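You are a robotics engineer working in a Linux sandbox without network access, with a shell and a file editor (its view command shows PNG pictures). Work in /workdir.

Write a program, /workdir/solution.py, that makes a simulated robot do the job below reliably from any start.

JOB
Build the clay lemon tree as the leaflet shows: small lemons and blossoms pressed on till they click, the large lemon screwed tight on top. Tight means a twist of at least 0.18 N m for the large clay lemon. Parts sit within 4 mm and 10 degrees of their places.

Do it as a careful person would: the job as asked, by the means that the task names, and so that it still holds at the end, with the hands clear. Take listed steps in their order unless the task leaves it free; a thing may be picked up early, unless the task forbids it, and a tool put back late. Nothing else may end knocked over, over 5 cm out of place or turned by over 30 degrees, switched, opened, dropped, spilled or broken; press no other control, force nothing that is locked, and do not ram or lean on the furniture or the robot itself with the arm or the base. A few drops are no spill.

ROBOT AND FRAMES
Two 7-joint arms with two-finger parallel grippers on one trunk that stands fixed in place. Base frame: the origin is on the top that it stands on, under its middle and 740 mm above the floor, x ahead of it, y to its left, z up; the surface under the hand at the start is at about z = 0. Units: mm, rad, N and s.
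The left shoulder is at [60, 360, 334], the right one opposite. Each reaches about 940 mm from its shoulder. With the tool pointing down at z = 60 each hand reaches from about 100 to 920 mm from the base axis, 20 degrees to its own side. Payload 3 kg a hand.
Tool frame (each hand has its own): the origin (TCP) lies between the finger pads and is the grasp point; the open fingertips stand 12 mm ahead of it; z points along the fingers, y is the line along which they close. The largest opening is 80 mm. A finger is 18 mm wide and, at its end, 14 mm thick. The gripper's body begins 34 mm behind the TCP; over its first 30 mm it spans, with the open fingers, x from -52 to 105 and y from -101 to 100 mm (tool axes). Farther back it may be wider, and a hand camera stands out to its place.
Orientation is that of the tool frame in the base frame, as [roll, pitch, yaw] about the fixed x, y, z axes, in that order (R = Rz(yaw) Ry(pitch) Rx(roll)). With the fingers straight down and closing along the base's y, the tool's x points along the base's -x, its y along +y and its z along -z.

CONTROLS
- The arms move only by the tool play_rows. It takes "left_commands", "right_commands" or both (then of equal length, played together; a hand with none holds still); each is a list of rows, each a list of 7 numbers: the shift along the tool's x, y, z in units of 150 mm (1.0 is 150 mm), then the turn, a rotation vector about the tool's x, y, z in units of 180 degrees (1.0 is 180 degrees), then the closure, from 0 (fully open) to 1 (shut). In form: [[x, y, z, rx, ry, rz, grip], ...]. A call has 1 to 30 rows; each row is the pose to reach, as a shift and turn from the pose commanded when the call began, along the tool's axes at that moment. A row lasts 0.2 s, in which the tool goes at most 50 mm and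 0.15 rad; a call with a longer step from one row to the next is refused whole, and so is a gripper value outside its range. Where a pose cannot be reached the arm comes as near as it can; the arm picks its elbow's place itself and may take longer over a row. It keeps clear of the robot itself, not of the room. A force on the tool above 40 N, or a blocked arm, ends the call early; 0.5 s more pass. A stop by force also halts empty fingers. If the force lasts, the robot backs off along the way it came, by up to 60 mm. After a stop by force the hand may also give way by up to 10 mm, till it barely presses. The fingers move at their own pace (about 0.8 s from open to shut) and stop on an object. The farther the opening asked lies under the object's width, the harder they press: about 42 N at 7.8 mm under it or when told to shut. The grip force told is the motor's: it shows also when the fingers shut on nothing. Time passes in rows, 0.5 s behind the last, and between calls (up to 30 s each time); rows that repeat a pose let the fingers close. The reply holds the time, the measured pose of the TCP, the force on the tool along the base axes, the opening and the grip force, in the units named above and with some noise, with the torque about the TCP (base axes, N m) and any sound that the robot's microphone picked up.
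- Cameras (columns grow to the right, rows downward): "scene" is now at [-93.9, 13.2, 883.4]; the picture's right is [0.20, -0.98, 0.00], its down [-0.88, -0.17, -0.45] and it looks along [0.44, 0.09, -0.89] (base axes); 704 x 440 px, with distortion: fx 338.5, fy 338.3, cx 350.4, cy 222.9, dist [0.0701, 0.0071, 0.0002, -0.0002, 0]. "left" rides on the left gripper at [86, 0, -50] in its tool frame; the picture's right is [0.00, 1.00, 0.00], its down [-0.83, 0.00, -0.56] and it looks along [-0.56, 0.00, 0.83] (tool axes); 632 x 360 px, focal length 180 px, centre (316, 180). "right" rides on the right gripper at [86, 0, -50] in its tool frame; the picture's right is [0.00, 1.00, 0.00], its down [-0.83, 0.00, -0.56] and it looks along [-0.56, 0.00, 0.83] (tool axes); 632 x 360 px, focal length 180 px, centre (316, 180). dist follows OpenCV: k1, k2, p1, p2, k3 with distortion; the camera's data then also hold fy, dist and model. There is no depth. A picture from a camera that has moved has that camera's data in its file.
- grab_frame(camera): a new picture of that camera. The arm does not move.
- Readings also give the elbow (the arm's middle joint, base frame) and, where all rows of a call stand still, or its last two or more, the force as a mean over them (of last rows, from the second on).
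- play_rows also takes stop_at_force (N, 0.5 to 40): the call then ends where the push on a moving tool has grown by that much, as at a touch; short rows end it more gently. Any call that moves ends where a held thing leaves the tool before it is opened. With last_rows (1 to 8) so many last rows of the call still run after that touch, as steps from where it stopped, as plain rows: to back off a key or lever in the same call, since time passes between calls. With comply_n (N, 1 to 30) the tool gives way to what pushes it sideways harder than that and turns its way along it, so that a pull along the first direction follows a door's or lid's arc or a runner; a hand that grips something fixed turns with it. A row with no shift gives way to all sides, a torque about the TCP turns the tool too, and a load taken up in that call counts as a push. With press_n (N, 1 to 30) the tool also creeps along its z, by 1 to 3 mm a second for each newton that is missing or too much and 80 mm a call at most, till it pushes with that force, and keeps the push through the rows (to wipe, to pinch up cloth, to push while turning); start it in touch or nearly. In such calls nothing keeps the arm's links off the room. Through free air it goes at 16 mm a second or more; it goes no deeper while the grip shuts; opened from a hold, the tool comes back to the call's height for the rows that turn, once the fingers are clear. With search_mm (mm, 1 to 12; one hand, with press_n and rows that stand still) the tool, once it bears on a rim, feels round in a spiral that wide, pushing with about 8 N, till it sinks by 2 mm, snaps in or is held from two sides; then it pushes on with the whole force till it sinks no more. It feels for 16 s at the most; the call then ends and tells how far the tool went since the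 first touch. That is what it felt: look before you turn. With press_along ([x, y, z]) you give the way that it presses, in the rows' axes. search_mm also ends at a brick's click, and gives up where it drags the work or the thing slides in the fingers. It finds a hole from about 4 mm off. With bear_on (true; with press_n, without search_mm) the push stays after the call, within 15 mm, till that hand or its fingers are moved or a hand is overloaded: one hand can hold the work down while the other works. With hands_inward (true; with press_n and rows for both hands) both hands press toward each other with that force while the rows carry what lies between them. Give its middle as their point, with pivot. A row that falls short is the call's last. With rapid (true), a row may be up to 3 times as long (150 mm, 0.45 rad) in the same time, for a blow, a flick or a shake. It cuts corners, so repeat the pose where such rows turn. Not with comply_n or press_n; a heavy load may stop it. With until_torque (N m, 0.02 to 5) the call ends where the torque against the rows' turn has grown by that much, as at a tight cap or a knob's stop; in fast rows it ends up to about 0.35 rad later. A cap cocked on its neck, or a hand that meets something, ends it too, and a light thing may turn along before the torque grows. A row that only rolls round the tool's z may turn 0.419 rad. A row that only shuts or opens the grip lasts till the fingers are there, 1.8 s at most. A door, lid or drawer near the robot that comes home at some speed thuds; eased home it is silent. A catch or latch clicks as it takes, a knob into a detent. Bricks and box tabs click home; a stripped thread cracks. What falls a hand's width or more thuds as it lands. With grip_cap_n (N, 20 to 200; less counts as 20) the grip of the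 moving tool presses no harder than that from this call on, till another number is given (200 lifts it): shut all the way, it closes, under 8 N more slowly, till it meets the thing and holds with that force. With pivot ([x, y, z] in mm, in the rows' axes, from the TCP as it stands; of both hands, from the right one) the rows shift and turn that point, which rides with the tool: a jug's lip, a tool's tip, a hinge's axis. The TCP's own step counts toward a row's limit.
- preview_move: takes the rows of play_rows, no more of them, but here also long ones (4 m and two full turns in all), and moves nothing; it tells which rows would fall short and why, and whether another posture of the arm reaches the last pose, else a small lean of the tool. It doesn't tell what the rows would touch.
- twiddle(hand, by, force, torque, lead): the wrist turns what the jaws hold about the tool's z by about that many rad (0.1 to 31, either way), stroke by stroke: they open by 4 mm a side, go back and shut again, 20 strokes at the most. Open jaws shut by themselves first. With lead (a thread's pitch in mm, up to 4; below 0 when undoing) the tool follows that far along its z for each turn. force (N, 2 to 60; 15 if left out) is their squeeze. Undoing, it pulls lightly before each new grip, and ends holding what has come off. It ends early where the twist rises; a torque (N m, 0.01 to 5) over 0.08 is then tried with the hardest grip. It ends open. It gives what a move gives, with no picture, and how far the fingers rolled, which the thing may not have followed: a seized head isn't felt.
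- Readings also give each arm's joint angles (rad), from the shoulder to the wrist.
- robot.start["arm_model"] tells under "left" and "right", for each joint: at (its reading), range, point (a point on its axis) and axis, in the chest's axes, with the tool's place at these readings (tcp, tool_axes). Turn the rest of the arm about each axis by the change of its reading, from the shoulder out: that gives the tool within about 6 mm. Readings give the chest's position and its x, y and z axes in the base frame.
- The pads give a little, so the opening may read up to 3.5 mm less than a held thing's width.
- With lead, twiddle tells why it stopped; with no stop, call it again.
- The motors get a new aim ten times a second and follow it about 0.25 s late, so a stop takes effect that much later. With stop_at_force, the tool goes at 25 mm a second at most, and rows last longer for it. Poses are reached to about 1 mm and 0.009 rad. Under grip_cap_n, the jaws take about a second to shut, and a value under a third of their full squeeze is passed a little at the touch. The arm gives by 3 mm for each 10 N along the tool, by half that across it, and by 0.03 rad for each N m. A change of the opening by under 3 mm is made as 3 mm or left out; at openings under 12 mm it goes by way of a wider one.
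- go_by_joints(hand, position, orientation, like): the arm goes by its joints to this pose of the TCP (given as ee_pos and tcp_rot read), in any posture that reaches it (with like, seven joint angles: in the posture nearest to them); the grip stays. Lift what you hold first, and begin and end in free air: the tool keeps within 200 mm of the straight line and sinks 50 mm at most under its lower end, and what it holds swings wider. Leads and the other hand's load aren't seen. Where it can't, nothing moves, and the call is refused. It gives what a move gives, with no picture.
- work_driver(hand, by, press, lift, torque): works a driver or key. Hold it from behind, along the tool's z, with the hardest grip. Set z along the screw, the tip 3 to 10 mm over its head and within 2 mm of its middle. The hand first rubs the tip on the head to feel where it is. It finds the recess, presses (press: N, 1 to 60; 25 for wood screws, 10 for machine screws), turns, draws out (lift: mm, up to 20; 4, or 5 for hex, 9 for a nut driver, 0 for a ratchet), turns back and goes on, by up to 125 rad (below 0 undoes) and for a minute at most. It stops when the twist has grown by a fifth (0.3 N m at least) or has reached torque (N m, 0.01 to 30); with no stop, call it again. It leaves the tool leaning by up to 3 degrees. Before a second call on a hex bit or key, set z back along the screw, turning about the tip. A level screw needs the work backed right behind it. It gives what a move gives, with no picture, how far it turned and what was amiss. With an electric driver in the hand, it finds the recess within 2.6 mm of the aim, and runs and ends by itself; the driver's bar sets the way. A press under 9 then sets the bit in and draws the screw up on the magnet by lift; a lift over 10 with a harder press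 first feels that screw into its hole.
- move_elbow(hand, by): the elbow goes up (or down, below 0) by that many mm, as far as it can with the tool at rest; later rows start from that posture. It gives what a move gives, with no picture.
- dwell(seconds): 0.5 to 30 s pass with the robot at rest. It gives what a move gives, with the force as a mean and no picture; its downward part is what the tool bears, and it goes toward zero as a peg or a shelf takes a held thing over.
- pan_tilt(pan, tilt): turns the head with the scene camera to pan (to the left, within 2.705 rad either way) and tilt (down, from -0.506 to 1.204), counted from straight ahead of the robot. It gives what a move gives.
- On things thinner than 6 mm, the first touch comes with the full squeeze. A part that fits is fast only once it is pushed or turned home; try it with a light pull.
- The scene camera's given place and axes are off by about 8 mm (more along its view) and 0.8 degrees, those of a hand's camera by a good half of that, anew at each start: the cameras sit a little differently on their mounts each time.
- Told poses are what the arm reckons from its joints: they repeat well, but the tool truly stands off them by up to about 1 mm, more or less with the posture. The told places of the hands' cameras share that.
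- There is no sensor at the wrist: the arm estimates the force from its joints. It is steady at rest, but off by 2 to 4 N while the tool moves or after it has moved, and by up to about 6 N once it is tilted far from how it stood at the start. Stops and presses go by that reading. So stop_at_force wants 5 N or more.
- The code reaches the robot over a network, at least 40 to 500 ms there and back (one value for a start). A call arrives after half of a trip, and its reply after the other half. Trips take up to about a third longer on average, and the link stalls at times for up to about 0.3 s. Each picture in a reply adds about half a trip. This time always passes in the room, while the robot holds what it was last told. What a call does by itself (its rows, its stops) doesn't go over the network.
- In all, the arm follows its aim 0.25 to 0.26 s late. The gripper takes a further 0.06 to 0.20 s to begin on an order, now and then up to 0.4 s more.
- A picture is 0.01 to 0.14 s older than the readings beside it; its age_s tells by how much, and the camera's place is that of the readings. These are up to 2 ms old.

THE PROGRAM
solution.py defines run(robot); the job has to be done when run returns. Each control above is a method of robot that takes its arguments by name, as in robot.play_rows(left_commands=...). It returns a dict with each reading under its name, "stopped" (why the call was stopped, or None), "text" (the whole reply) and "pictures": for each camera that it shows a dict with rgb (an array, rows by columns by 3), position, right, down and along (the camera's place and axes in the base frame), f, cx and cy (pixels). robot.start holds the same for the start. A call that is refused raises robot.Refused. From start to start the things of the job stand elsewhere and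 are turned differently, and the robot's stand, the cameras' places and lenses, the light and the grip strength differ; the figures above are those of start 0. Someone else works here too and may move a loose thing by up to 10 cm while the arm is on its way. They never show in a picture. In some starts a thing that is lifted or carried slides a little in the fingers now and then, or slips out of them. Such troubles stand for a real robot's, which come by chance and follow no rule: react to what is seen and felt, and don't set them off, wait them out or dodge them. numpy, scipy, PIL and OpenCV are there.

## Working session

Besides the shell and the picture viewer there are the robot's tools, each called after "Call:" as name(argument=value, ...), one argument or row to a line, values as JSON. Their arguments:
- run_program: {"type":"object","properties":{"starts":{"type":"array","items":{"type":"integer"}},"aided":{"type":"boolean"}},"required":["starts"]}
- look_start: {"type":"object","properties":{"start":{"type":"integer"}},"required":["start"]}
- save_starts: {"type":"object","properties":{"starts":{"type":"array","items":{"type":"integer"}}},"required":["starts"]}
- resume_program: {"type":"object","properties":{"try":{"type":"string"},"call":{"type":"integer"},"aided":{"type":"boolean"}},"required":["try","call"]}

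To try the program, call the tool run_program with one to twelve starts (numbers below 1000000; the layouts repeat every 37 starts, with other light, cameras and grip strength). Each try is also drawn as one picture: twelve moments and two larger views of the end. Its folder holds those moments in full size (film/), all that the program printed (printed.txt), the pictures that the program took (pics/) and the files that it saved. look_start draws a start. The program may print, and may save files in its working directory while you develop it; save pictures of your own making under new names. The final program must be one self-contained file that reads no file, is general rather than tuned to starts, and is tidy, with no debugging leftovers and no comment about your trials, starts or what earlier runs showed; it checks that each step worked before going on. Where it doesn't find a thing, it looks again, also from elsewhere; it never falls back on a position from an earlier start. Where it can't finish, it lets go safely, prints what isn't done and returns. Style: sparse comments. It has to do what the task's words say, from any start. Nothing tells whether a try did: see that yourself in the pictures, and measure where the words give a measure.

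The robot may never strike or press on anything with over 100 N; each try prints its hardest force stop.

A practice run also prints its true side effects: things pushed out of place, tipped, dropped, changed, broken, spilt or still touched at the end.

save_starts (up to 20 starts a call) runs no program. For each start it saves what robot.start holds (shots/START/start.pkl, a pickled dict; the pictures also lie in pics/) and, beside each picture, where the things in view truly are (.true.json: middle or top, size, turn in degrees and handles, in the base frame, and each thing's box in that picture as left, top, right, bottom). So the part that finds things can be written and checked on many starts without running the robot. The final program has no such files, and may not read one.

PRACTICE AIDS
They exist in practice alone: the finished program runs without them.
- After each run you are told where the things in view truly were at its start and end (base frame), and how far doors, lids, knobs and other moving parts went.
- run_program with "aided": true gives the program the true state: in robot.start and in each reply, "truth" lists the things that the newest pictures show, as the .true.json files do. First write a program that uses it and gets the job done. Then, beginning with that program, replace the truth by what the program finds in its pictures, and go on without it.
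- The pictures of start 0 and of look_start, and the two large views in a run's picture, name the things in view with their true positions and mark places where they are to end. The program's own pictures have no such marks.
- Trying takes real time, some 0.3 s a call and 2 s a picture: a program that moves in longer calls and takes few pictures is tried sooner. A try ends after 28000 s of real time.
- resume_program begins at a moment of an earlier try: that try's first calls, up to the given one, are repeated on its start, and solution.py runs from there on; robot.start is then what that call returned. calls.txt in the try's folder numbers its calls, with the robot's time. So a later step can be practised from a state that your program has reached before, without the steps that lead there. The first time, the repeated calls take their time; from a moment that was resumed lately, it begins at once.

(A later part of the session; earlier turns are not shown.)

Call:
run_program(
  starts=[1,2,10,12,15,5,13,17],
  aided=true,
)

```text
start 1: the program ran to its end; ended at 2014 s after 1205 calls; force stops 0; side effects: none; picture: runs/031_start1/film.png
truly, at the start (base frame, mm): majolica pot middle [365.0, 68.0, 100.0], turned 174.0 degrees; long trunk piece middle [296.0, 443.0, 11.0], turned -9.0 degrees; long trunk piece middle [217.0, 324.0, 27.0], turned -91.0 degrees; short trunk piece middle [366.0, 431.0, 11.0], turned 5.0 degrees; large leafy branch middle [369.0, 293.0, 19.0], turned -91.0 degrees; small leafy branch middle [424.0, -316.0, 19.0], turned 77.0 degrees; small clay lemon middle [447.0, -85.0, 25.0], turned 77.0 degrees; small clay lemon middle [270.0, -178.0, 31.0], turned -90.0 degrees; small clay lemon middle [270.0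, -236.0, 31.0], turned -90.0 degrees; small clay lemon middle [270.0, -294.0, 31.0], turned -90.0 degrees; white clay blossom middle [200.0, -83.0, 20.0], turned 85.0 degrees; white clay blossom middle [212.0, -178.0, 20.0], turned -90.0 degrees; white clay blossom middle [212.0, -236.0, 20.0], turned -90.0 degrees; white clay blossom middle [220.0, -312.0, 20.0], turned -33.0 degrees; small clay lemon middle [328.0, -120.0, 31.0], turned -90.0 degrees; small clay lemon middle [241.0, -140.0, 24.0], turned -130.0 degrees
truly, at the end (base frame, mm): majolica pot middle [371.0, 69.0, 100.0], turned 172.0 degrees; long trunk piece middle [371.0, 68.0, 114.0], turned 154.0 degrees; long trunk piece middle [371.0, 69.0, 78.0], turned -51.0 degrees; short trunk piece middle [366.0, 431.0, 11.0], turned 5.0 degrees; large leafy branch middle [371.0, 68.0, 142.0], turned -99.0 degrees; small leafy branch middle [424.0, -316.0, 19.0], turned 77.0 degrees; small clay lemon middle [447.0, -85.0, 25.0], turned 77.0 degrees; small clay lemon middle [270.0, -178.0, 31.0], turned -90.0 degrees; small clay lemon middle [270.0, -236.0, 31.0], turned -90.0 degrees; small clay lemon middle [270.0, -294.0, 31.0], turned -90.0 degrees; white clay blossom middle [200.0, -83.0, 20.0], turned 85.0 degrees; white clay blossom middle [212.0, -178.0, 20.0], turned -90.0 degrees; white clay blossom middle [212.0, -236.0, 20.0], turned -90.0 degrees; white clay blossom middle [220.0, -312.0, 20.0], turned -33.0 degrees; small clay lemon middle [328.0, -120.0, 31.0], turned -90.0 degrees; small clay lemon middle [241.0, -140.0, 24.0], turned -130.0 degrees
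Trying again: the long trunk piece is not in its place
Trying again: the long trunk piece does not lie as it did
Trying again: the large branch is not in its place
Trying again: no large branch was found
Trying again: no large branch was found
Trying again: no large branch was found
Trying again: no large branch was found
Trying again: no large branch was found
Not finished: too many tries failed. Still to do: large branch, small lemon, small lemon, small lemon, small lemon, blossom, blossom, blossom, blossom, long trunk piece, small branch, small lemon, small lemon, small lemon, small lemon, short trunk piece, large lemon, tightening the large lemon.
real 1887 cpu 251 calls 1204 looks 328 []

start 2: the program ran to its end; ended at 1529 s after 762 calls; force stops 0; side effects: none; picture: runs/031_start2/film.png
truly, at the start (base frame, mm): majolica pot middle [309.0, 25.0, 100.0], turned -162.0 degrees; long trunk piece middle [228.0, 406.0, 27.0], turned 92.0 degrees; long trunk piece middle [243.0, 316.0, 27.0], turned -111.0 degrees; short trunk piece middle [213.0, 264.0, 18.0], turned -91.0 degrees; large leafy branch middle [366.0, 291.0, 19.0], turned -91.0 degrees; small leafy branch middle [472.0, -270.0, 19.0], turned -81.0 degrees; small clay lemon middle [183.0, -352.0, 15.0], turned -125.0 degrees; small clay lemon middle [270.0, -178.0, 31.0], turned -90.0 degrees; small clay lemon middle [374.0, -303.0, 25.0], turned -145.0 degrees; small clay lemon middle [304.0, -317.0, 25.0], turned -1.0 degrees; white clay blossom middle [240.0, -121.0, 20.0], turned 125.0 degrees; white clay blossom middle [212.0, -178.0, 20.0], turned -90.0 degrees; white clay blossom middle [212.0, -236.0, 20.0], turned -90.0 degrees; white clay blossom middle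 [194.0, -283.0, 20.0], turned 100.0 degrees; small clay lemon middle [300.0, -105.0, 25.0], turned 82.0 degrees; small clay lemon middle [328.0, -178.0, 31.0], turned -90.0 degrees
truly, at the end (base frame, mm): majolica pot middle [310.0, 25.0, 100.0], turned -161.0 degrees; long trunk piece middle [310.0, 25.0, 132.0], turned 3.0 degrees; short trunk piece middle [309.0, 24.0, 177.0], turned -110.0 degrees; large leafy branch middle [310.0, 24.0, 106.0], turned -161.0 degrees; small leafy branch middle [310.0, 24.0, 160.0], turned 26.0 degrees; small clay lemon middle [290.0, 66.0, 181.0], turned -67.0 degrees; small clay lemon middle [373.0, -7.0, 127.0], turned -119.0 degrees; small clay lemon middle [341.0, 87.0, 127.0], turned 45.0 degrees; small clay lemon middle [330.0, -17.0, 181.0], turned -67.0 degrees; white clay blossom middle [334.0, -46.0, 116.0], turned -38.0 degrees; white clay blossom middle [240.0, 1.0, 116.0], turned -59.0 degrees; white clay blossom middle [286.0, 95.0, 116.0], turned -41.0 degrees; white clay blossom middle [380.0, 48.0, 116.0], turned 112.0 degrees; small clay lemon middle [268.0, 4.0, 181.0], turned -113.0 degrees; small clay lemon middle [279.0, -38.0, 127.0], turned -90.0 degrees; small clay lemon middle [351.0, 45.0, 181.0], turned 8.0 degrees
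The lemon tree is built.
real 1738 cpu 135 calls 761 looks 129 []

start 10: the program ran to its end; ended at 3156 s after 1567 calls; force stops 0; side effects: none; picture: runs/031_start10/film.png
truly, at the start (base frame, mm): majolica pot middle [303.0, 85.0, 100.0], turned -83.0 degrees; long trunk piece middle [199.0, 386.0, 27.0], turned -168.0 degrees; short trunk piece middle [186.0, 322.0, 18.0], turned -29.0 degrees; large leafy branch middle [321.0, 322.0, 19.0], turned -5.0 degrees; small leafy branch middle [415.0, -303.0, 19.0], turned 35.0 degrees; small clay lemon middle [104.0, -81.0, 15.0], turned -166.0 degrees; small clay lemon middle [220.0, -178.0, 31.0], turned -90.0 degrees; small clay lemon middle [220.0, -236.0, 31.0], turned -90.0 degrees; small clay lemon middle [277.0, -218.0, 25.0], turned 142.0 degrees; white clay blossom middle [162.0, -120.0, 20.0], turned -90.0 degrees; white clay blossom middle [141.0, -170.0, 20.0], turned -55.0 degrees; white clay blossom middle [162.0, -236.0, 20.0], turned -90.0 degrees; white clay blossom middle [164.0, -317.0, 20.0], turned 9.0 degrees; small clay lemon middle [251.0, -108.0, 25.0], turned -20.0 degrees; small clay lemon middle [397.0, -132.0, 25.0], turned 126.0 degrees; small clay lemon middle [336.0, -120.0, 31.0], turned -90.0 degrees
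truly, at the end (base frame, mm): majolica pot middle [303.0, 85.0, 100.0], turned -83.0 degrees; long trunk piece middle [304.0, 85.0, 78.0], turned -87.0 degrees; long trunk piece middle [303.0, 85.0, 132.0], turned 146.0 degrees; short trunk piece middle [303.0, 85.0, 177.0], turned 23.0 degrees; large leafy branch middle [304.0, 85.0, 106.0], turned 7.0 degrees; small leafy branch middle [303.0, 85.0, 160.0], turned 96.0 degrees; small clay lemon middle [299.0, 131.0, 181.0], turned 119.0 degrees; small clay lemon middle [347.0, 140.0, 127.0], turned 30.0 degrees; small clay lemon middle [249.0, 128.0, 127.0], turned 179.0 degrees; small clay lemon middle [349.0, 90.0, 181.0], turned 13.0 degrees; white clay blossom middle [230.0, 76.0, 116.0], turned -165.0 degrees; white clay blossom middle [377.0, 94.0, 116.0], turned 150.0 degrees; white clay blossom middle [312.0, 11.0, 116.0], turned -88.0 degrees; white clay blossom middle [295.0, 159.0, 116.0], turned 51.0 degrees; small clay lemon middle [308.0, 39.0, 181.0], turned -77.0 degrees; small clay lemon middle [258.0, 81.0, 181.0], turned -150.0 degrees
Trying again: no grasp brings the large lemon to the tree
Trying again: no grasp brings the large lemon to the tree
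Trying again: no grasp brings the large lemon to the tree
Trying again: no grasp brings the large lemon to the tree
Trying again: no grasp brings the large lemon to the tree
Trying again: no grasp brings the large lemon to the tree
Not finished: too many tries failed. Still to do: large lemon, tightening the large lemon.
real 3061 cpu 556 calls 1566 looks 310 []

start 12: the program ran to its end; ended at 1380 s after 743 calls; force stops 0; side effects: none; picture: runs/031_start12/film.png
truly, at the start (base frame, mm): majolica pot middle [329.0, 46.0, 100.0], turned 168.0 degrees; long trunk piece middle [337.0, 447.0, 11.0], turned 0.0 degrees; long trunk piece middle [216.0, 332.0, 27.0], turned -90.0 degrees; short trunk piece middle [253.0, 274.0, 18.0], turned 40.0 degrees; large leafy branch middle [368.0, 303.0, 19.0], turned -90.0 degrees; small leafy branch middle [404.0, -312.0, 19.0], turned 146.0 degrees; small clay lemon middle [270.0, -120.0, 31.0], turned -90.0 degrees; small clay lemon middle [270.0, -178.0, 31.0], turned -90.0 degrees; small clay lemon middle [270.0, -236.0, 31.0], turned -90.0 degrees; small clay lemon middle [270.0, -294.0, 31.0], turned -90.0 degrees; white clay blossom middle [190.0, -92.0, 20.0], turned -19.0 degrees; white clay blossom middle [145.0, -165.0, 11.0], turned 14.0 degrees; white clay blossom middle [212.0, -236.0, 20.0], turned -90.0 degrees; white clay blossom middle [212.0, -294.0, 20.0], turned -90.0 degrees; small clay lemon middle [452.0, -87.0, 25.0], turned 127.0 degrees; small clay lemon middle [328.0, -178.0, 31.0], turned -90.0 degrees
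truly, at the end (base frame, mm): majolica pot middle [329.0, 46.0, 100.0], turned 171.0 degrees; long trunk piece middle [329.0, 46.0, 78.0], turned -39.0 degrees; short trunk piece middle [329.0, 45.0, 177.0], turned 21.0 degrees; large leafy branch middle [329.0, 46.0, 106.0], turned -99.0 degrees; small leafy branch middle [329.0, 46.0, 160.0], turned 165.0 degrees; small clay lemon middle [374.0, 34.0, 181.0], turned -107.0 degrees; small clay lemon middle [273.0, 5.0, 127.0], turned -102.0 degrees; small clay lemon middle [386.0, 87.0, 127.0], turned -26.0 degrees; small clay lemon middle [288.0, 102.0, 127.0], turned 78.0 degrees; white clay blossom middle [403.0, 34.0, 116.0], turned 31.0 degrees; white clay blossom middle [256.0, 58.0, 116.0], turned 99.0 degrees; white clay blossom middle [341.0, 119.0, 116.0], turned -131.0 degrees; white clay blossom middle [318.0, -27.0, 116.0], turned 81.0 degrees; small clay lemon middle [285.0, 58.0, 181.0], turned -167.0 degrees; small clay lemon middle [370.0, -11.0, 127.0], turned -94.0 degrees; small clay lemon middle [317.0, 1.0, 181.0], turned -169.0 degrees
Trying again: the small lemon is held the wrong way round
The lemon tree is built.
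real 1818 cpu 266 calls 742 looks 132 []

start 15: the program ran to its end; ended at 1835 s after 1087 calls; force stops 0; side effects: none; picture: runs/031_start15/film.png
truly, at the start (base frame, mm): majolica pot middle [365.0, 38.0, 100.0], turned -140.0 degrees; long trunk piece middle [223.0, 462.0, 18.0], turned -97.0 degrees; long trunk piece middle [256.0, 340.0, 27.0], turned -132.0 degrees; short trunk piece middle [269.0, 435.0, 13.0], turned -13.0 degrees; large leafy branch middle [400.0, 386.0, 19.0], turned -5.0 degrees; small leafy branch middle [414.0, -314.0, 19.0], turned 148.0 degrees; small clay lemon middle [271.0, -330.0, 25.0], turned 28.0 degrees; small clay lemon middle [438.0, -152.0, 25.0], turned 166.0 degrees; small clay lemon middle [270.0, -236.0, 31.0], turned -90.0 degrees; small clay lemon middle [197.0, -315.0, 25.0], turned -9.0 degrees; white clay blossom middle [162.0, -89.0, 10.0], turned 144.0 degrees; white clay blossom middle [212.0, -178.0, 20.0], turned -90.0 degrees; white clay blossom middle [264.0, -285.0, 20.0], turned -11.0 degrees; white clay blossom middle [259.0, -181.0, 20.0], turned -45.0 degrees; small clay lemon middle [245.0, -110.0, 25.0], turned 87.0 degrees; small clay lemon middle [328.0, -178.0, 31.0], turned -90.0 degrees
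truly, at the end (base frame, mm): majolica pot middle [365.0, 38.0, 100.0], turned -140.0 degrees; long trunk piece middle [366.0, 38.0, 78.0], turned -146.0 degrees; long trunk piece middle [365.0, 37.0, 114.0], turned -76.0 degrees; short trunk piece middle [269.0, 435.0, 13.0], turned -13.0 degrees; large leafy branch middle [365.0, 37.0, 142.0], turned -50.0 degrees; small leafy branch middle [414.0, -314.0, 19.0], turned 148.0 degrees; small clay lemon middle [271.0, -330.0, 25.0], turned 28.0 degrees; small clay lemon middle [438.0, -152.0, 25.0], turned 166.0 degrees; small clay lemon middle [270.0, -236.0, 31.0], turned -90.0 degrees; small clay lemon middle [197.0, -315.0, 25.0], turned -9.0 degrees; white clay blossom middle [162.0, -89.0, 10.0], turned 144.0 degrees; white clay blossom middle [212.0, -178.0, 20.0], turned -90.0 degrees; white clay blossom middle [264.0, -285.0, 20.0], turned -11.0 degrees; white clay blossom middle [259.0, -181.0, 20.0], turned -45.0 degrees; small clay lemon middle [245.0, -110.0, 25.0], turned 87.0 degrees; small clay lemon middle [328.0, -178.0, 31.0], turned -90.0 degrees
Trying again: the long trunk piece is not in its place
Trying again: the large branch is not in its place
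Trying again: no large branch was found
Trying again: no large branch was found
Trying again: no large branch was found
Trying again: no large branch was found
Trying again: no large branch was found
Not finished: too many tries failed. Still to do: large branch, small lemon, small lemon, small lemon, small lemon, blossom, blossom, blossom, blossom, long trunk piece, small branch, small lemon, small lemon, small lemon, small lemon, short trunk piece, large lemon, tightening the large lemon.
real 1670 cpu 231 calls 1086 looks 289 []

start 5: the program ran to its end; ended at 1024 s after 601 calls; force stops 0; side effects: none; picture: runs/031_start5/film.png
truly, at the start (base frame, mm): majolica pot middle [292.0, 45.0, 100.0], turned 87.0 degrees; long trunk piece middle [227.0, 451.0, 18.0], turned 135.0 degrees; long trunk piece middle [280.0, 443.0, 11.0], turned 177.0 degrees; short trunk piece middle [216.0, 274.0, 18.0], turned -90.0 degrees; large leafy branch middle [368.0, 303.0, 19.0], turned -90.0 degrees; small leafy branch middle [436.0, -295.0, 19.0], turned -161.0 degrees; small clay lemon middle [270.0, -120.0, 31.0], turned -90.0 degrees; small clay lemon middle [222.0, -192.0, 25.0], turned -177.0 degrees; small clay lemon middle [311.0, -231.0, 25.0], turned -152.0 degrees; small clay lemon middle [270.0, -294.0, 31.0], turned -90.0 degrees; white clay blossom middle [194.0, -85.0, 20.0], turned -92.0 degrees; white clay blossom middle [377.0, -157.0, 20.0], turned 11.0 degrees; white clay blossom middle [212.0, -236.0, 20.0], turned -90.0 degrees; white clay blossom middle [193.0, -283.0, 20.0], turned 12.0 degrees; small clay lemon middle [328.0, -120.0, 31.0], turned -90.0 degrees; small clay lemon middle [328.0, -178.0, 31.0],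 turned -90.0 degrees
truly, at the end (base frame, mm): majolica pot middle [292.0, 45.0, 100.0], turned 88.0 degrees; long trunk piece middle [292.0, 45.0, 78.0], turned -120.0 degrees; long trunk piece middle [292.0, 45.0, 132.0], turned 66.0 degrees; short trunk piece middle [292.0, 46.0, 177.0], turned -66.0 degrees; large leafy branch middle [292.0, 45.0, 106.0], turned -91.0 degrees; small leafy branch middle [292.0, 45.0, 160.0], turned -85.0 degrees; small clay lemon middle [241.0, -3.0, 127.0], turned -149.0 degrees; small clay lemon middle [246.0, 41.0, 181.0], turned 23.0 degrees; small clay lemon middle [338.0, 49.0, 181.0], turned 22.0 degrees; small clay lemon middle [244.0, 96.0, 127.0], turned 76.0 degrees; white clay blossom middle [218.0, 47.0, 116.0], turned -102.0 degrees; white clay blossom middle [290.0, -29.0, 116.0], turned 58.0 degrees; white clay blossom middle [366.0, 43.0, 116.0], turned -39.0 degrees; white clay blossom middle [294.0, 119.0, 116.0], turned -33.0 degrees; small clay lemon middle [343.0, 93.0, 127.0], turned -118.0 degrees; small clay lemon middle [340.0, -6.0, 127.0], turned 166.0 degrees
The lemon tree is built.
real 1175 cpu 84 calls 600 looks 103 []

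start 13: the program ran to its end; ended at 1462 s after 863 calls; force stops 0; side effects: none; picture: runs/031_start13/film.png
truly, at the start (base frame, mm): majolica pot middle [359.0, -36.0, 100.0], turned 30.0 degrees; long trunk piece middle [279.0, 272.0, 27.0], turned 155.0 degrees; long trunk piece middle [266.0, 232.0, 27.0], turned -90.0 degrees; short trunk piece middle [266.0, 174.0, 18.0], turned -90.0 degrees; large leafy branch middle [417.0, 226.0, 19.0], turned -15.0 degrees; small leafy branch middle [448.0, -371.0, 19.0], turned -90.0 degrees; small clay lemon middle [320.0, -220.0, 31.0], turned -90.0 degrees; small clay lemon middle [320.0, -278.0, 31.0], turned -90.0 degrees; small clay lemon middle [320.0, -336.0, 31.0], turned -90.0 degrees; small clay lemon middle [320.0, -424.0, 24.0], turned -123.0 degrees; white clay blossom middle [235.0, -213.0, 20.0], turned -69.0 degrees; white clay blossom middle [262.0, -278.0, 20.0], turned -90.0 degrees; white clay blossom middle [533.0, -355.0, 11.0], turned 81.0 degrees; white clay blossom middle [237.0, -400.0, 20.0], turned 179.0 degrees; small clay lemon middle [378.0, -220.0, 31.0], turned -90.0 degrees; small clay lemon middle [378.0, -278.0, 31.0], turned -90.0 degrees
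truly, at the end (base frame, mm): majolica pot middle [359.0, -36.0, 100.0], turned 31.0 degrees; short trunk piece middle [359.0, -36.0, 177.0], turned -160.0 degrees; large leafy branch middle [359.0, -36.0, 106.0], turned -59.0 degrees; small leafy branch middle [359.0, -36.0, 160.0], turned 38.0 degrees; small clay lemon middle [291.0, -18.0, 127.0], turned -75.0 degrees; small clay lemon middle [377.0, 32.0, 127.0], turned -29.0 degrees; small clay lemon middle [387.0, -72.0, 181.0], turned -66.0 degrees; small clay lemon middle [330.0, 0.0, 181.0], turned 129.0 degrees; white clay blossom middle [321.0, 28.0, 116.0], turned -134.0 degrees; white clay blossom middle [296.0, -74.0, 116.0], turned -2.0 degrees; white clay blossom middle [423.0, 2.0, 116.0], turned -96.0 degrees; white clay blossom middle [397.0, -99.0, 116.0], turned 171.0 degrees; small clay lemon middle [342.0, -104.0, 127.0], turned -121.0 degrees; small clay lemon middle [427.0, -53.0, 127.0], turned -150.0 degrees; small clay lemon middle [395.0, -7.0, 181.0], turned 38.0 degrees; small clay lemon middle [323.0, -64.0, 181.0], turned 85.0 degrees
Trying again: the small lemon is held the wrong way round
Trying again: the small lemon is held the wrong way round
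Trying again: the small lemon is held the wrong way round
The lemon tree is built.
real 1604 cpu 121 calls 862 looks 177 []

start 17: the program ran to its end; ended at 1318 s after 695 calls; force stops 0; side effects: none; picture: runs/031_start17/film.png
truly, at the start (base frame, mm): majolica pot middle [367.0, 65.0, 100.0], turned 150.0 degrees; long trunk piece middle [279.0, 396.0, 27.0], turned 84.0 degrees; long trunk piece middle [233.0, 442.0, 18.0], turned -55.0 degrees; short trunk piece middle [215.0, 279.0, 18.0], turned 159.0 degrees; large leafy branch middle [357.0, 283.0, 19.0], turned -89.0 degrees; small leafy branch middle [461.0, -290.0, 19.0], turned -108.0 degrees; small clay lemon middle [270.0, -120.0, 31.0], turned -90.0 degrees; small clay lemon middle [270.0, -178.0, 31.0], turned -90.0 degrees; small clay lemon middle [270.0, -236.0, 31.0], turned -90.0 degrees; small clay lemon middle [298.0, -291.0, 24.0], turned -24.0 degrees; white clay blossom middle [212.0, -120.0, 20.0], turned -90.0 degrees; white clay blossom middle [191.0, -305.0, 20.0], turned 147.0 degrees; white clay blossom middle [216.0, -225.0, 20.0], turned -131.0 degrees; white clay blossom middle [338.0, -311.0, 20.0], turned -84.0 degrees; small clay lemon middle [216.0, -44.0, 15.0], turned 43.0 degrees; small clay lemon middle [314.0, -217.0, 25.0], turned 170.0 degrees
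truly, at the end (base frame, mm): majolica pot middle [367.0, 65.0, 100.0], turned 149.0 degrees; long trunk piece middle [367.0, 65.0, 132.0], turned 23.0 degrees; short trunk piece middle [368.0, 65.0, 177.0], turned 169.0 degrees; large leafy branch middle [367.0, 65.0, 106.0], turned -121.0 degrees; small leafy branch middle [367.0, 65.0, 160.0], turned -23.0 degrees; small clay lemon middle [435.0, 83.0, 127.0], turned -120.0 degrees; small clay lemon middle [384.0, -3.0, 127.0], turned -90.0 degrees; small clay lemon middle [299.0, 48.0, 127.0], turned 149.0 degrees; small clay lemon middle [385.0, 107.0, 181.0], turned 112.0 degrees; white clay blossom middle [303.0, 103.0, 116.0], turned -134.0 degrees; white clay blossom middle [431.0, 28.0, 116.0], turned 50.0 degrees; white clay blossom middle [405.0, 129.0, 116.0], turned -13.0 degrees; white clay blossom middle [329.0, 2.0, 116.0], turned 93.0 degrees; small clay lemon middle [325.0, 83.0, 181.0], turned -128.0 degrees; small clay lemon middle [409.0, 47.0, 181.0], turned -22.0 degrees; small clay lemon middle [349.0, 23.0, 181.0], turned -173.0 degrees
The lemon tree is built.
real 1529 cpu 108 calls 694 looks 115 []
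```

```bash
cd /workdir; wc -l src/*.py; cat /tmp/sim_a.txt
```

```text
Context 4: dev/sim.py N.. = offline planning run (kinematics only; dev/lay/N.pkl real surveys, else truth); dev/ed.py has sub()/between() edit helpers. trace.py writes ckN.pkl checkpoints.
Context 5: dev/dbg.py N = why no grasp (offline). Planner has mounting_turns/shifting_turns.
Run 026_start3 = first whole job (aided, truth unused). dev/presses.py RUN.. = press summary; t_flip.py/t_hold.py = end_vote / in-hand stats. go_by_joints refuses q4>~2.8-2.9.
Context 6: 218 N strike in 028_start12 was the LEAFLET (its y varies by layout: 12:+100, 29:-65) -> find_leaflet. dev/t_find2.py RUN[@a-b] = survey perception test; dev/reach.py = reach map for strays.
  155 src/a_geom.py
   47 src/b_kin.py
  128 src/c_world.py
  265 src/d_arm.py
   59 src/e_calib.py
  141 src/f_shapes.py
  145 src/g_fit.py
  171 src/h_plan.py
  201 src/i_find.py
  161 src/j_rig.py
  361 src/k_build.py
 1834 total
28 ok 251s 452c [b2L52c15>0] [lt0L52c17>0] [sl87L-57c11>90] sl90L-45c13 st1L15c12 [ll96L-93c17>90]
14 FAILED 374s 369c [sl98R-120c10>90] [b180L150c20>100] !no grasp brings the blossom to the tree
FAKE: short left [380. 229. 310.]
FAKE: short left [318. 358. 177.]
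32 ok 320s 456c [sl99R-101c15>90] [b175L-135c22>100] [lt94L60c18>15] sl88R90c11 [sl85R-85c10>90] sl90R-60c9 st1L0c9 [ll99R-120c6>90]
35 ok 144s 411c [sl99L-113c11>90] [sl98R107c11>90] sl87L-75c10 sl90L90c10
34 ok 179s 444c [sl90R-90c7>90] [sl90L105c8>90] [b1R-30c5>0] b4L45c9 b0R-0c9 [sl87R-87c9>90]
27 ok 90s 402c [sl83R75c9>90] [lt92L60c20>15]
7 ok 91s 379c sl92L-60c9 [sl83R-83c10>90]
19 ok 72s 392c lt0R0c10 [sl84L-60c9>90] [b0R0c3>0]
17 FAILED 396s 467c [sl98L-90c7>90] [ll88L120c8>90] !no grasp brings the small lemon to the tree
21 ok 74s 408c [b68L-45c9>12] sl83L-75c9 [sl88L135c7>90] [sl88L60c11>90] sl90R-45c11
24 ok 62s 367c b0L-30c11 sl84L-75c9 [ll88R-120c2>90]
31 FAILED 506s 486c [ll88L-90c6>90] [b180L150c22>100] lt90R-45c9 sl84L-75c9 !no grasp brings the small lemon to the tree
33 ok 218s 460c [ll88R-73c10>90] [b180L-135c21>100] [b180L-135c22>100] [sl84R-84c10>90] sl90R75c9 [st0R30c12>15]
5 ok 80s 392c [ll88R-90c9>90] sl88L-75c9 [sl88L-90c8>90] sl90R60c11
18 ok 109s 415c [sl84R99c13>90] sl98R-45c10 [b70L45c10>0] sl88L75c9 [st31L15c15>15]
13 ok 87s 402c [ll88L-2c6>90] [sl88R-90c13>90] sl98L75c9 [sl90R-105c6>90] sl90L-45c10
20 ok 73s 395c [sl84R-75c8>90] [b69L60c12>0] sl88L60c9
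25 ok 55s 370c [ll88R-105c2>90] sl88R-45c10
```

```bash
cd /workdir; cat src/k_build.py
```

```text
# ---------------------------------------------------------------- building the tree

STEPS = [LONG_TRUNK, BIG_BRANCH] + [LEMON] * 4 + [BLOSSOM] * 4 + [LONG_TRUNK, SMALL_BRANCH] + [LEMON] * 4 + [SHORT_TRUNK, BIG_LEMON]
# The tilts from which a part settles well when it is let go, each with its cost.
RESTING = {LEMON: ((0, 1), (90, 3)), BIG_LEMON: ((90, 0),), BIG_BRANCH: ((0, 0),), SMALL_BRANCH: ((0, 0),),
           BLOSSOM: ((0, 0), (12, 3), (70, 14), (85, 15), (100, 16)),
           LONG_TRUNK: ((0, 0), (15, 3), (90, 14)), SHORT_TRUNK: ((0, 0), (15, 1), (30, 3), (90, 14))}
PEG_HEIGHT, THREAD_START, TWIST = 11.0, 189.0, 0.3


def held_part(arm):
    return replace(arm.held, pose=arm.pose @ arm.held.pose)


def peg_pose(branch, index):
    """The seat of a level branch under the peg's tip, leaning outward as the branch does when it is pressed."""
    seat = branch.shape.pegs[index][1]
    tip = branch.pose @ (seat + Z * PEG_HEIGHT)
    return Pose((*tip[:2], branch.pose.p[2] + seat[2]), turn(np.cross(Z, unit(tip - branch.pose.p)) * deg(3)))


class Builder(Rig):
    @property
    def stack(self):
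        return [part for part in self.tree if part.shape not in FRUIT]

    @property
    def top(self):
        return POT_TOP + sum(part.shape.height for part in self.stack)

    def goals(self, shape):
        if shape in FRUIT:
            branch, colour = self.stack[-1], 'yellow' if shape is LEMON else 'white'
            taken = [part.seat for part in self.tree]
            return [Goal(peg_pose(branch, i), -45 * Z, SPINS, peg=i)
                    for i, (cup, _) in enumerate(branch.shape.pegs) if cup == colour and (branch, i) not in taken]
        heights = [THREAD_START] if shape is BIG_LEMON else sorted({max(self.top, z) for z in (168, 160, 150, 130, 105, 0)})
        return [Goal(self.room.pot.pose @ Pose(Z * z), Z * (z - ROD_TOP - 25), QUARTERS if shape.pegs else SPINS, (z - self.top) / 200 + 5 * (z > self.top + 75))
                for z in heights]

    def resting_goals(self, part):
        """Open places to put the part down: upright if it stands well, or else with its top towards an arm."""
        shape, goals = part.shape, []
        for spot, cost in self.free_spots(part):
            towards = min((arm.shoulder - spot for arm in self.arms), key=norm) * (X + Y)
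            for tilt, extra in RESTING[shape] + ((np.degrees(part.tilt), 30),) * (not shape.pegs):
                for bearing in SPINS[::3] if tilt else [0.0]:
                    askew = 0.7 * abs(angle(heading(bearing), towards) - 0.8) * (tilt > 50)
                    goals.append(Goal(rest_pose(shape, spot, tilt, bearing), -50 * Z, SPINS, cost + extra + askew))
        return goals

    # taking

    def go_to_best(self, plan):
        """Brings an arm to the approach pose of the best option that it can get to."""
        for _ in range(8):
            option = plan()
            if option is NOTHING:
                break
            if not option.arm.held and abs(option.arm.gap - option.gap) > 1:
                option.arm.set_gap(option.gap)
            if option.arm.approach(option):
                return option
        return NOTHING

    def go_to_goal(self, arm, goals):
        option = self.go_to_best(lambda: best_option(arm, placings(arm.held, goals, arm.width + 9), self.obstacles(), arm.load))
        if option is NOTHING:
            raise Trouble(f'the {arm.held.shape.name} cannot be brought to its place in this grasp')
        return option

    def pick(self, part, option):
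        arm, view = option.arm, option.arm.look()
        seen = fit(option.part, [view], 0.4, 0.02, 0.05, (3, 2, 1.5), nearby(part, [p for p in self.loose if p is not part]))
        shift = seen.centre - option.part.centre
        if seen.score < (0.08 if part.shape is BLOSSOM else 0.2) or norm(shift) > 4 or part.lies and end_vote(seen, view) < -0.85:
            raise Trouble(f'the {part.shape.name} does not lie as it did')
        tool = option.tool.moved(shift * (X + Y))
        if arm.line(tool, 10, stop_at_force=8) and norm(arm.pose.p - tool.p) > 3:
            arm.failed.append(option.tool)
            arm.line(option.above, 15)
            raise Trouble(f'the fingers met something at the {part.shape.name}')
        arm.set_gap(0, grip_cap_n=35 if part.shape is LEMON else 25)
        if not -option.leeway < arm.gap - option.width < 2.5:
            arm.set_gap(option.gap)
            arm.line(option.above, 15)
            raise Trouble(f'the {part.shape.name} is not between the fingers')
        pose = arm.pose.inv() @ seen.pose
        across = (pose @ part.shape.pieces[0][1])[:, 1] if option.width in (part.shape.width, SOCKET) else (pose @ part.shape.points)[:, 1]
        arm.held, arm.width = Part(part.shape, pose.moved(-Y * (across.min() + across.max()) / 2)), arm.gap
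        self.loose.remove(part)
        if arm.line(option.above, 15, stop_at_force=25):
            raise Trouble(f'the {part.shape.name} did not come up')
        return arm

    def check_hold(self, arm, view, keen=False):
        """Measures how the part sits in the fingers now. Of a round one, the camera sees only a slide across its sight."""
        part = held_part(arm)
        if arm.gap < arm.width - 6:
            raise Trouble(f'the {part.shape.name} has slipped out')
        if end_vote(part, view) < -0.85:
            arm.held = arm.held.flipped
            raise Trouble(f'the {part.shape.name} is held the wrong way round')
        if part.shape.pegs:
            kept, slid = fit(part, [view], 0.2, 0.01, 0.01, (2, 1.5)), fit(part, [view], 2.0, 0.15, 0.1, (8, 6, 4, 2.5, 1.5))
            if slid.score > max(0.35, kept.score + (0 if keen else 0.15)):
                arm.held.pose = arm.pose.inv() @ slid.pose
            return
        slid = fit(part, [view], 3.0, 0.01, 0.03, (7, 4, 2.5, 1.5))
        across = unit(np.cross(part.centre - view.pose.p, arm.pose.R[:, 1]))
        slide = (slid.centre - part.centre) @ across
        if slid.score > 0.2 and (keen or abs(slide) > part.shape.width / 15):
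            arm.held.pose = arm.pose.inv() @ part.pose.moved(across * slide)

    def release(self, arm, above):
        arm.set_gap(arm.width + 9)
        arm.held = None
        arm.line(arm.pose.moved(Z * (above.p - arm.pose.p)), 16)

    def put_down(self, arm):
        held = arm.held
        option = self.go_to_goal(arm, self.resting_goals(held_part(arm)))
        self.check_hold(arm, arm.look())
        tool = option.tool
        lowest = ((tool @ held.pose) @ held.shape.points)[:, 2].min() - self.room.floor(option.part.centre)
        arm.line(tool.moved(-Z * (lowest + 0.5)), 5, stop_at_force=6)
        self.loose.append(held_part(arm))
        self.release(arm, option.above)

    def plan_shift(self, part):
        return plan_transfer(self.arms, part, self.resting_goals(part), self.obstacles(part), shifting_turns(part))

    def plan_mount(self, part, limit=np.inf):
        return plan_transfer(self.arms, part, self.goals(part.shape), self.obstacles(part), mounting_turns(part), limit)

    def shift_one(self, parts):
        """Puts the first of the parts that can be taken down where, and so that, it is easier to take."""
        for part in parts:
            if self.plan_shift(part) is not NOTHING:
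                self.inspect(part)
                option = self.go_to_best(lambda: self.plan_shift(part))
                if option is not NOTHING:
                    self.put_down(self.pick(part, option))
                    return True
        return False

    def fetch(self, shape):
        """Takes a part of that shape in a grasp that brings it to the tree; rather than use an awkward one, it shifts the part first."""
        for limit in (13, 16, np.inf, np.inf, np.inf, np.inf):
            parts = sorted((p for p in self.loose if p.shape is shape), key=lambda p: p.tilt + (p.score < 0.35) + self.random.uniform(0, 0.3))
            if not parts:
                raise Trouble(f'no {shape.name} was found')
            part = next((p for p in parts if self.plan_mount(p, limit) is not NOTHING), parts[0])
            self.inspect(part)
            option = self.go_to_best(lambda: self.plan_mount(part, limit))
            if option is not NOTHING:
                return self.pick(part, option)
            neighbours = sorted(nearby(part, [p for p in self.loose if p not in parts]), key=lambda p: norm(p.centre - part.centre))
            self.shift_one([part] + [p for p in parts + neighbours if p is not part and limit == np.inf])
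        raise Trouble(f'no grasp brings the {shape.name} to the tree')

    def clear_around_pot(self):
        """Moves parts away that the grown tree would make hard to take."""
        pot = self.room.pot.pose
        crown = place_balls(pot, balls(lathe([(75, 100), (70, 130), (46, 180)], sides=16), 18))
        for part in sorted(self.loose, key=lambda p: -norm(p.centre - pot.p)):
            if norm((part.centre - pot.p)[:2]) < 200 and part.shape is not BIG_BRANCH:
                candidates, obstacles = [c for lean in ALL_LEANS for c in grasps(part, lean)], self.obstacles(part)
                limit = min(easiest(self.arms, candidates, obstacles, 9).cost, 9) + 3
                if easiest(self.arms, candidates, np.vstack([obstacles, crown]), limit) is NOTHING:
                    self.shift_one([part])

    # mounting

    def check_tree(self, view, held=()):
        """Measures the pot and the top branch again; a branch can tip and turn a little on the rod."""
        seen = fit(self.room.pot, [view], (0.15, 0.15, 0.05), 0.001, 0.003, (3, 2, 1.5), self.tree + list(held))
        if seen.score > 0.25:
            self.move_pot(seen)
        branch = next((part for part in self.tree[::-1] if part.shape.pegs), None)
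        if branch:
            others = [part for part in self.tree if part is not branch] + list(held)
            seen = max((fit(replace(branch, pose=branch.pose.turned(Z * spin)), [view], (0.5, 0.5, 0.3), 0.06, 0.04, (6, 4, 2, 1.5), others)
                        for spin in deg([0, 9, -9])), key=lambda p: p.score)
        if seen.score < (0.2 if len(self.tree) < len(STEPS) - 2 else 0.1):
            raise Trouble('the tree has been moved')
        if branch:
            for part in self.tree:
                if part.seat[0] is branch:
                    part.pose = seen.pose @ branch.pose.inv() @ part.pose
            branch.pose = seen.pose

    def line_up(self, arm, again):
        """Brings the held part over a goal, and tells the goal and the tool pose there after a last look."""
        shape = arm.held.shape
        for _ in range(3):
            goals = self.goals(shape)
            option = self.go_to_goal(arm, goals)
            view = arm.look()
            self.check_hold(arm, view, again)
            self.check_tree(view, [held_part(arm)])
            goal = self.goals(shape)[goals.index(option.goal)]
            pose = goal.pose @ option.goal.pose.inv() @ option.part.pose
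            if not shape.pegs:
                now = held_part(arm).pose.R
                pose = Pose(goal.pose.p, swing(now[:, 2], goal.pose.axis) @ now)
            tool = pose @ arm.held.pose.inv()
            if norm(tool.p - option.tool.p) < 5 and norm(turn_of(tool.R @ option.tool.R.T)) < 0.12:
                return goal, tool
        raise Trouble(f'the {shape.name} cannot be brought to the tree in this grasp')

    def lower(self, arm, tool, depth):
        """Lowers the held part from over a tip, that high above the tool pose, till it is there or bears on something."""
        arm.heard = ''
        if arm.line(tool.moved(Z * (depth + 5)), 12, 1.0, stop_at_force=10):
            raise Trouble(f'the {arm.held.shape.name} met something over the tree')
        arm.line(tool, 4, stop_at_force=6)

    def press_on(self, arm):
        shape, branch = arm.held.shape, self.stack[-1]
        for again in (False, True, True):
            goal, tool = self.line_up(arm, again)
            seat, above = branch.shape.pegs[goal.peg][1], tool.moved(-goal.way)
            self.lower(arm, tool, (branch.pose @ seat - goal.pose.p)[2] + PEG_HEIGHT)
            arm.push(-Z, 9, 5)
            if arm.pose.p[2] > tool.p[2] + 2.5:
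                arm.push(-Z, 9, 2, search_mm=4)
            for force in (13, 18, 23, 28):
                off = arm.pose.p - tool.p
                if 'snap' in arm.heard or norm(off[:2]) > 6 or not -14 < off[2] < 4 or arm.push(-Z, force, 8)['stopped']:
                    break
            if 'snap' not in arm.heard:
                deepest = arm.pose
                arm.line(deepest.moved(Z * 20), 15)
                if 'snap' in arm.heard:
                    arm.line(deepest, 4, stop_at_force=6)
            if 'snap' in arm.heard:
                spin = held_part(arm).pose.R
                self.tree.append(Part(shape, Pose(branch.pose @ seat, swing(spin[:, 2], branch.pose.axis) @ spin), seat=(branch, goal.peg)))
                return self.release(arm, above)
            arm.line(above, 16, stop_at_force=20)
        raise Trouble(f'the {shape.name} did not click')

    def slide_on(self, arm):
        shape = arm.held.shape
        for again in (False, True, True):
            goal, tool = self.line_up(arm, again)
            self.lower(arm, tool, ROD_TOP - goal.pose.p[2])
            if arm.pose.p[2] > tool.p[2] + 4:
                arm.push(-Z, 9, 2, search_mm=4)
            if arm.pose.p[2] < tool.p[2] + 4 and norm((arm.pose.p - tool.p)[:2]) < 6:
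                spin, height = held_part(arm).pose.R, THREAD_START if shape is BIG_LEMON else self.top
                self.tree.append(Part(shape, Pose(self.room.pot.pose.p + Z * height, swing(spin[:, 2], Z) @ spin)))
                return self.release(arm, tool.moved(-goal.way))
            arm.line(arm.pose.moved(Z * (tool.p - goal.way - arm.pose.p)), 16, stop_at_force=20)
        raise Trouble(f'the {shape.name} did not go on the rod')

    def push_home(self, seen):
        """Takes hold of the newest part of the tree where it is seen to hang, and pushes it down."""
        candidates, obstacles = [c for lean in LEANS for c in grasps(seen, lean)], self.obstacles(self.tree[-1])
        option = self.go_to_best(lambda: easiest(self.arms, candidates, obstacles))
        if option is not NOTHING:
            arm = option.arm
            if not arm.line(option.tool, 10, stop_at_force=8):
                arm.set_gap(0, grip_cap_n=30)
                arm.push(-Z, 25 if seen.shape in FRUIT else 8, 12)
                arm.set_gap(option.gap)
            arm.line(option.above, 16)

    def confirm(self, arm):
        """Sees that the newest part of the tree is in its place."""
        part, views = self.tree[-1], [arm.look()]
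        if not part.shape.pegs:
            self.check_tree(views[0])
        rises = (0, 7) if part.shape in FRUIT + (BIG_LEMON,) else np.arange(0, ROD_TOP - part.pose.p[2], 8)
        for attempt in range(4):
            fits = [fit(replace(part, pose=part.pose.moved(Z * rise)), views, 1.2, 0.06, 0.1, (4, 2.5, 1.5), self.tree[:-1]) for rise in rises]
            seen = max(fits, key=lambda p: p.score + 0.08 * (p is fits[0]))
            if seen.score > 0.15 and norm(seen.centre - part.centre) < 3.5:
                part.pose = seen.pose if part.shape.pegs else part.pose
                return
            if attempt and seen.score > 0.3:
                self.push_home(seen)
            views = self.close_views(part.centre)
        self.tree.pop()
        raise Trouble(f'the {part.shape.name} is not in its place')

    def tighten(self):
        lemon = self.tree[-1]
        for _ in range(3):
            candidates = [Option(0.0, Pose(lemon.pose.p + Z * 30, tool_axes(spin)), -50 * Z, BIG_LEMON.width + 14) for spin in SPINS]
            option = self.go_to_best(lambda: easiest(self.arms, candidates, self.obstacles(lemon)))
            if option is NOTHING:
                break
            arm = option.arm
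            arm.heard = ''
            if not arm.line(option.tool, 10, stop_at_force=8):
                for _ in range(6):
                    reply = arm.call('twiddle', hand=arm.name, by=12.0, force=15, torque=TWIST, lead=0.8)
                    if reply['stopped']:
                        break
                arm.set_gap(option.gap)
            arm.line(arm.pose.moved(Z * 50), 16)
            if 'torque asked for' in arm.heard:
                lemon.pose.p[2] = self.top - BIG_LEMON.height
                return self.confirm(arm)
        raise Trouble('the large lemon did not get tight')

    # the whole job

    def free_hands(self):
        for arm in self.arms:
            if arm.held and arm.gap < arm.width - 6:
                arm.held = None
            for _ in range(4):
                if not arm.parked and arm.gaps(arm.q[None], self.obstacles())[0] < 10:
                    arm.line(arm.pose.moved(Z * 25), 16, stop_at_force=15)
            if arm.held:
                self.put_down(arm)

    def persist(self, action, *arguments):
        for attempt in range(6):
            try:
                if attempt:
                    self.free_hands()
                    self.survey()
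                return action(*arguments)
            except Trouble as trouble:
                print(f'Trying again: {trouble}')
        raise Trouble('too many tries failed')

    def add(self, shape, count):
        if len(self.tree) < count:
            arm = self.fetch(shape)
            (self.press_on if shape in FRUIT else self.slide_on)(arm)
            self.confirm(arm)

    def build(self):
        self.overview()
        self.measure()
        for count, shape in enumerate(STEPS, 1):
            if shape is BIG_BRANCH:
                self.persist(self.clear_around_pot)
            self.persist(self.add, shape, count)
        self.persist(self.tighten)


def run(robot):
    builder = Builder(robot)
    try:
        builder.build()
        print('The lemon tree is built.')
    except Trouble as trouble:
        left = [shape.name for shape in STEPS[len(builder.tree):]] + ['tightening the large lemon']
        print(f'Not finished: {trouble}. Still to do: {", ".join(left)}.')
        with contextlib.suppress(Trouble):
            builder.free_hands()
    for arm in builder.arms:
        with contextlib.suppress(Trouble):
            arm.park()
```

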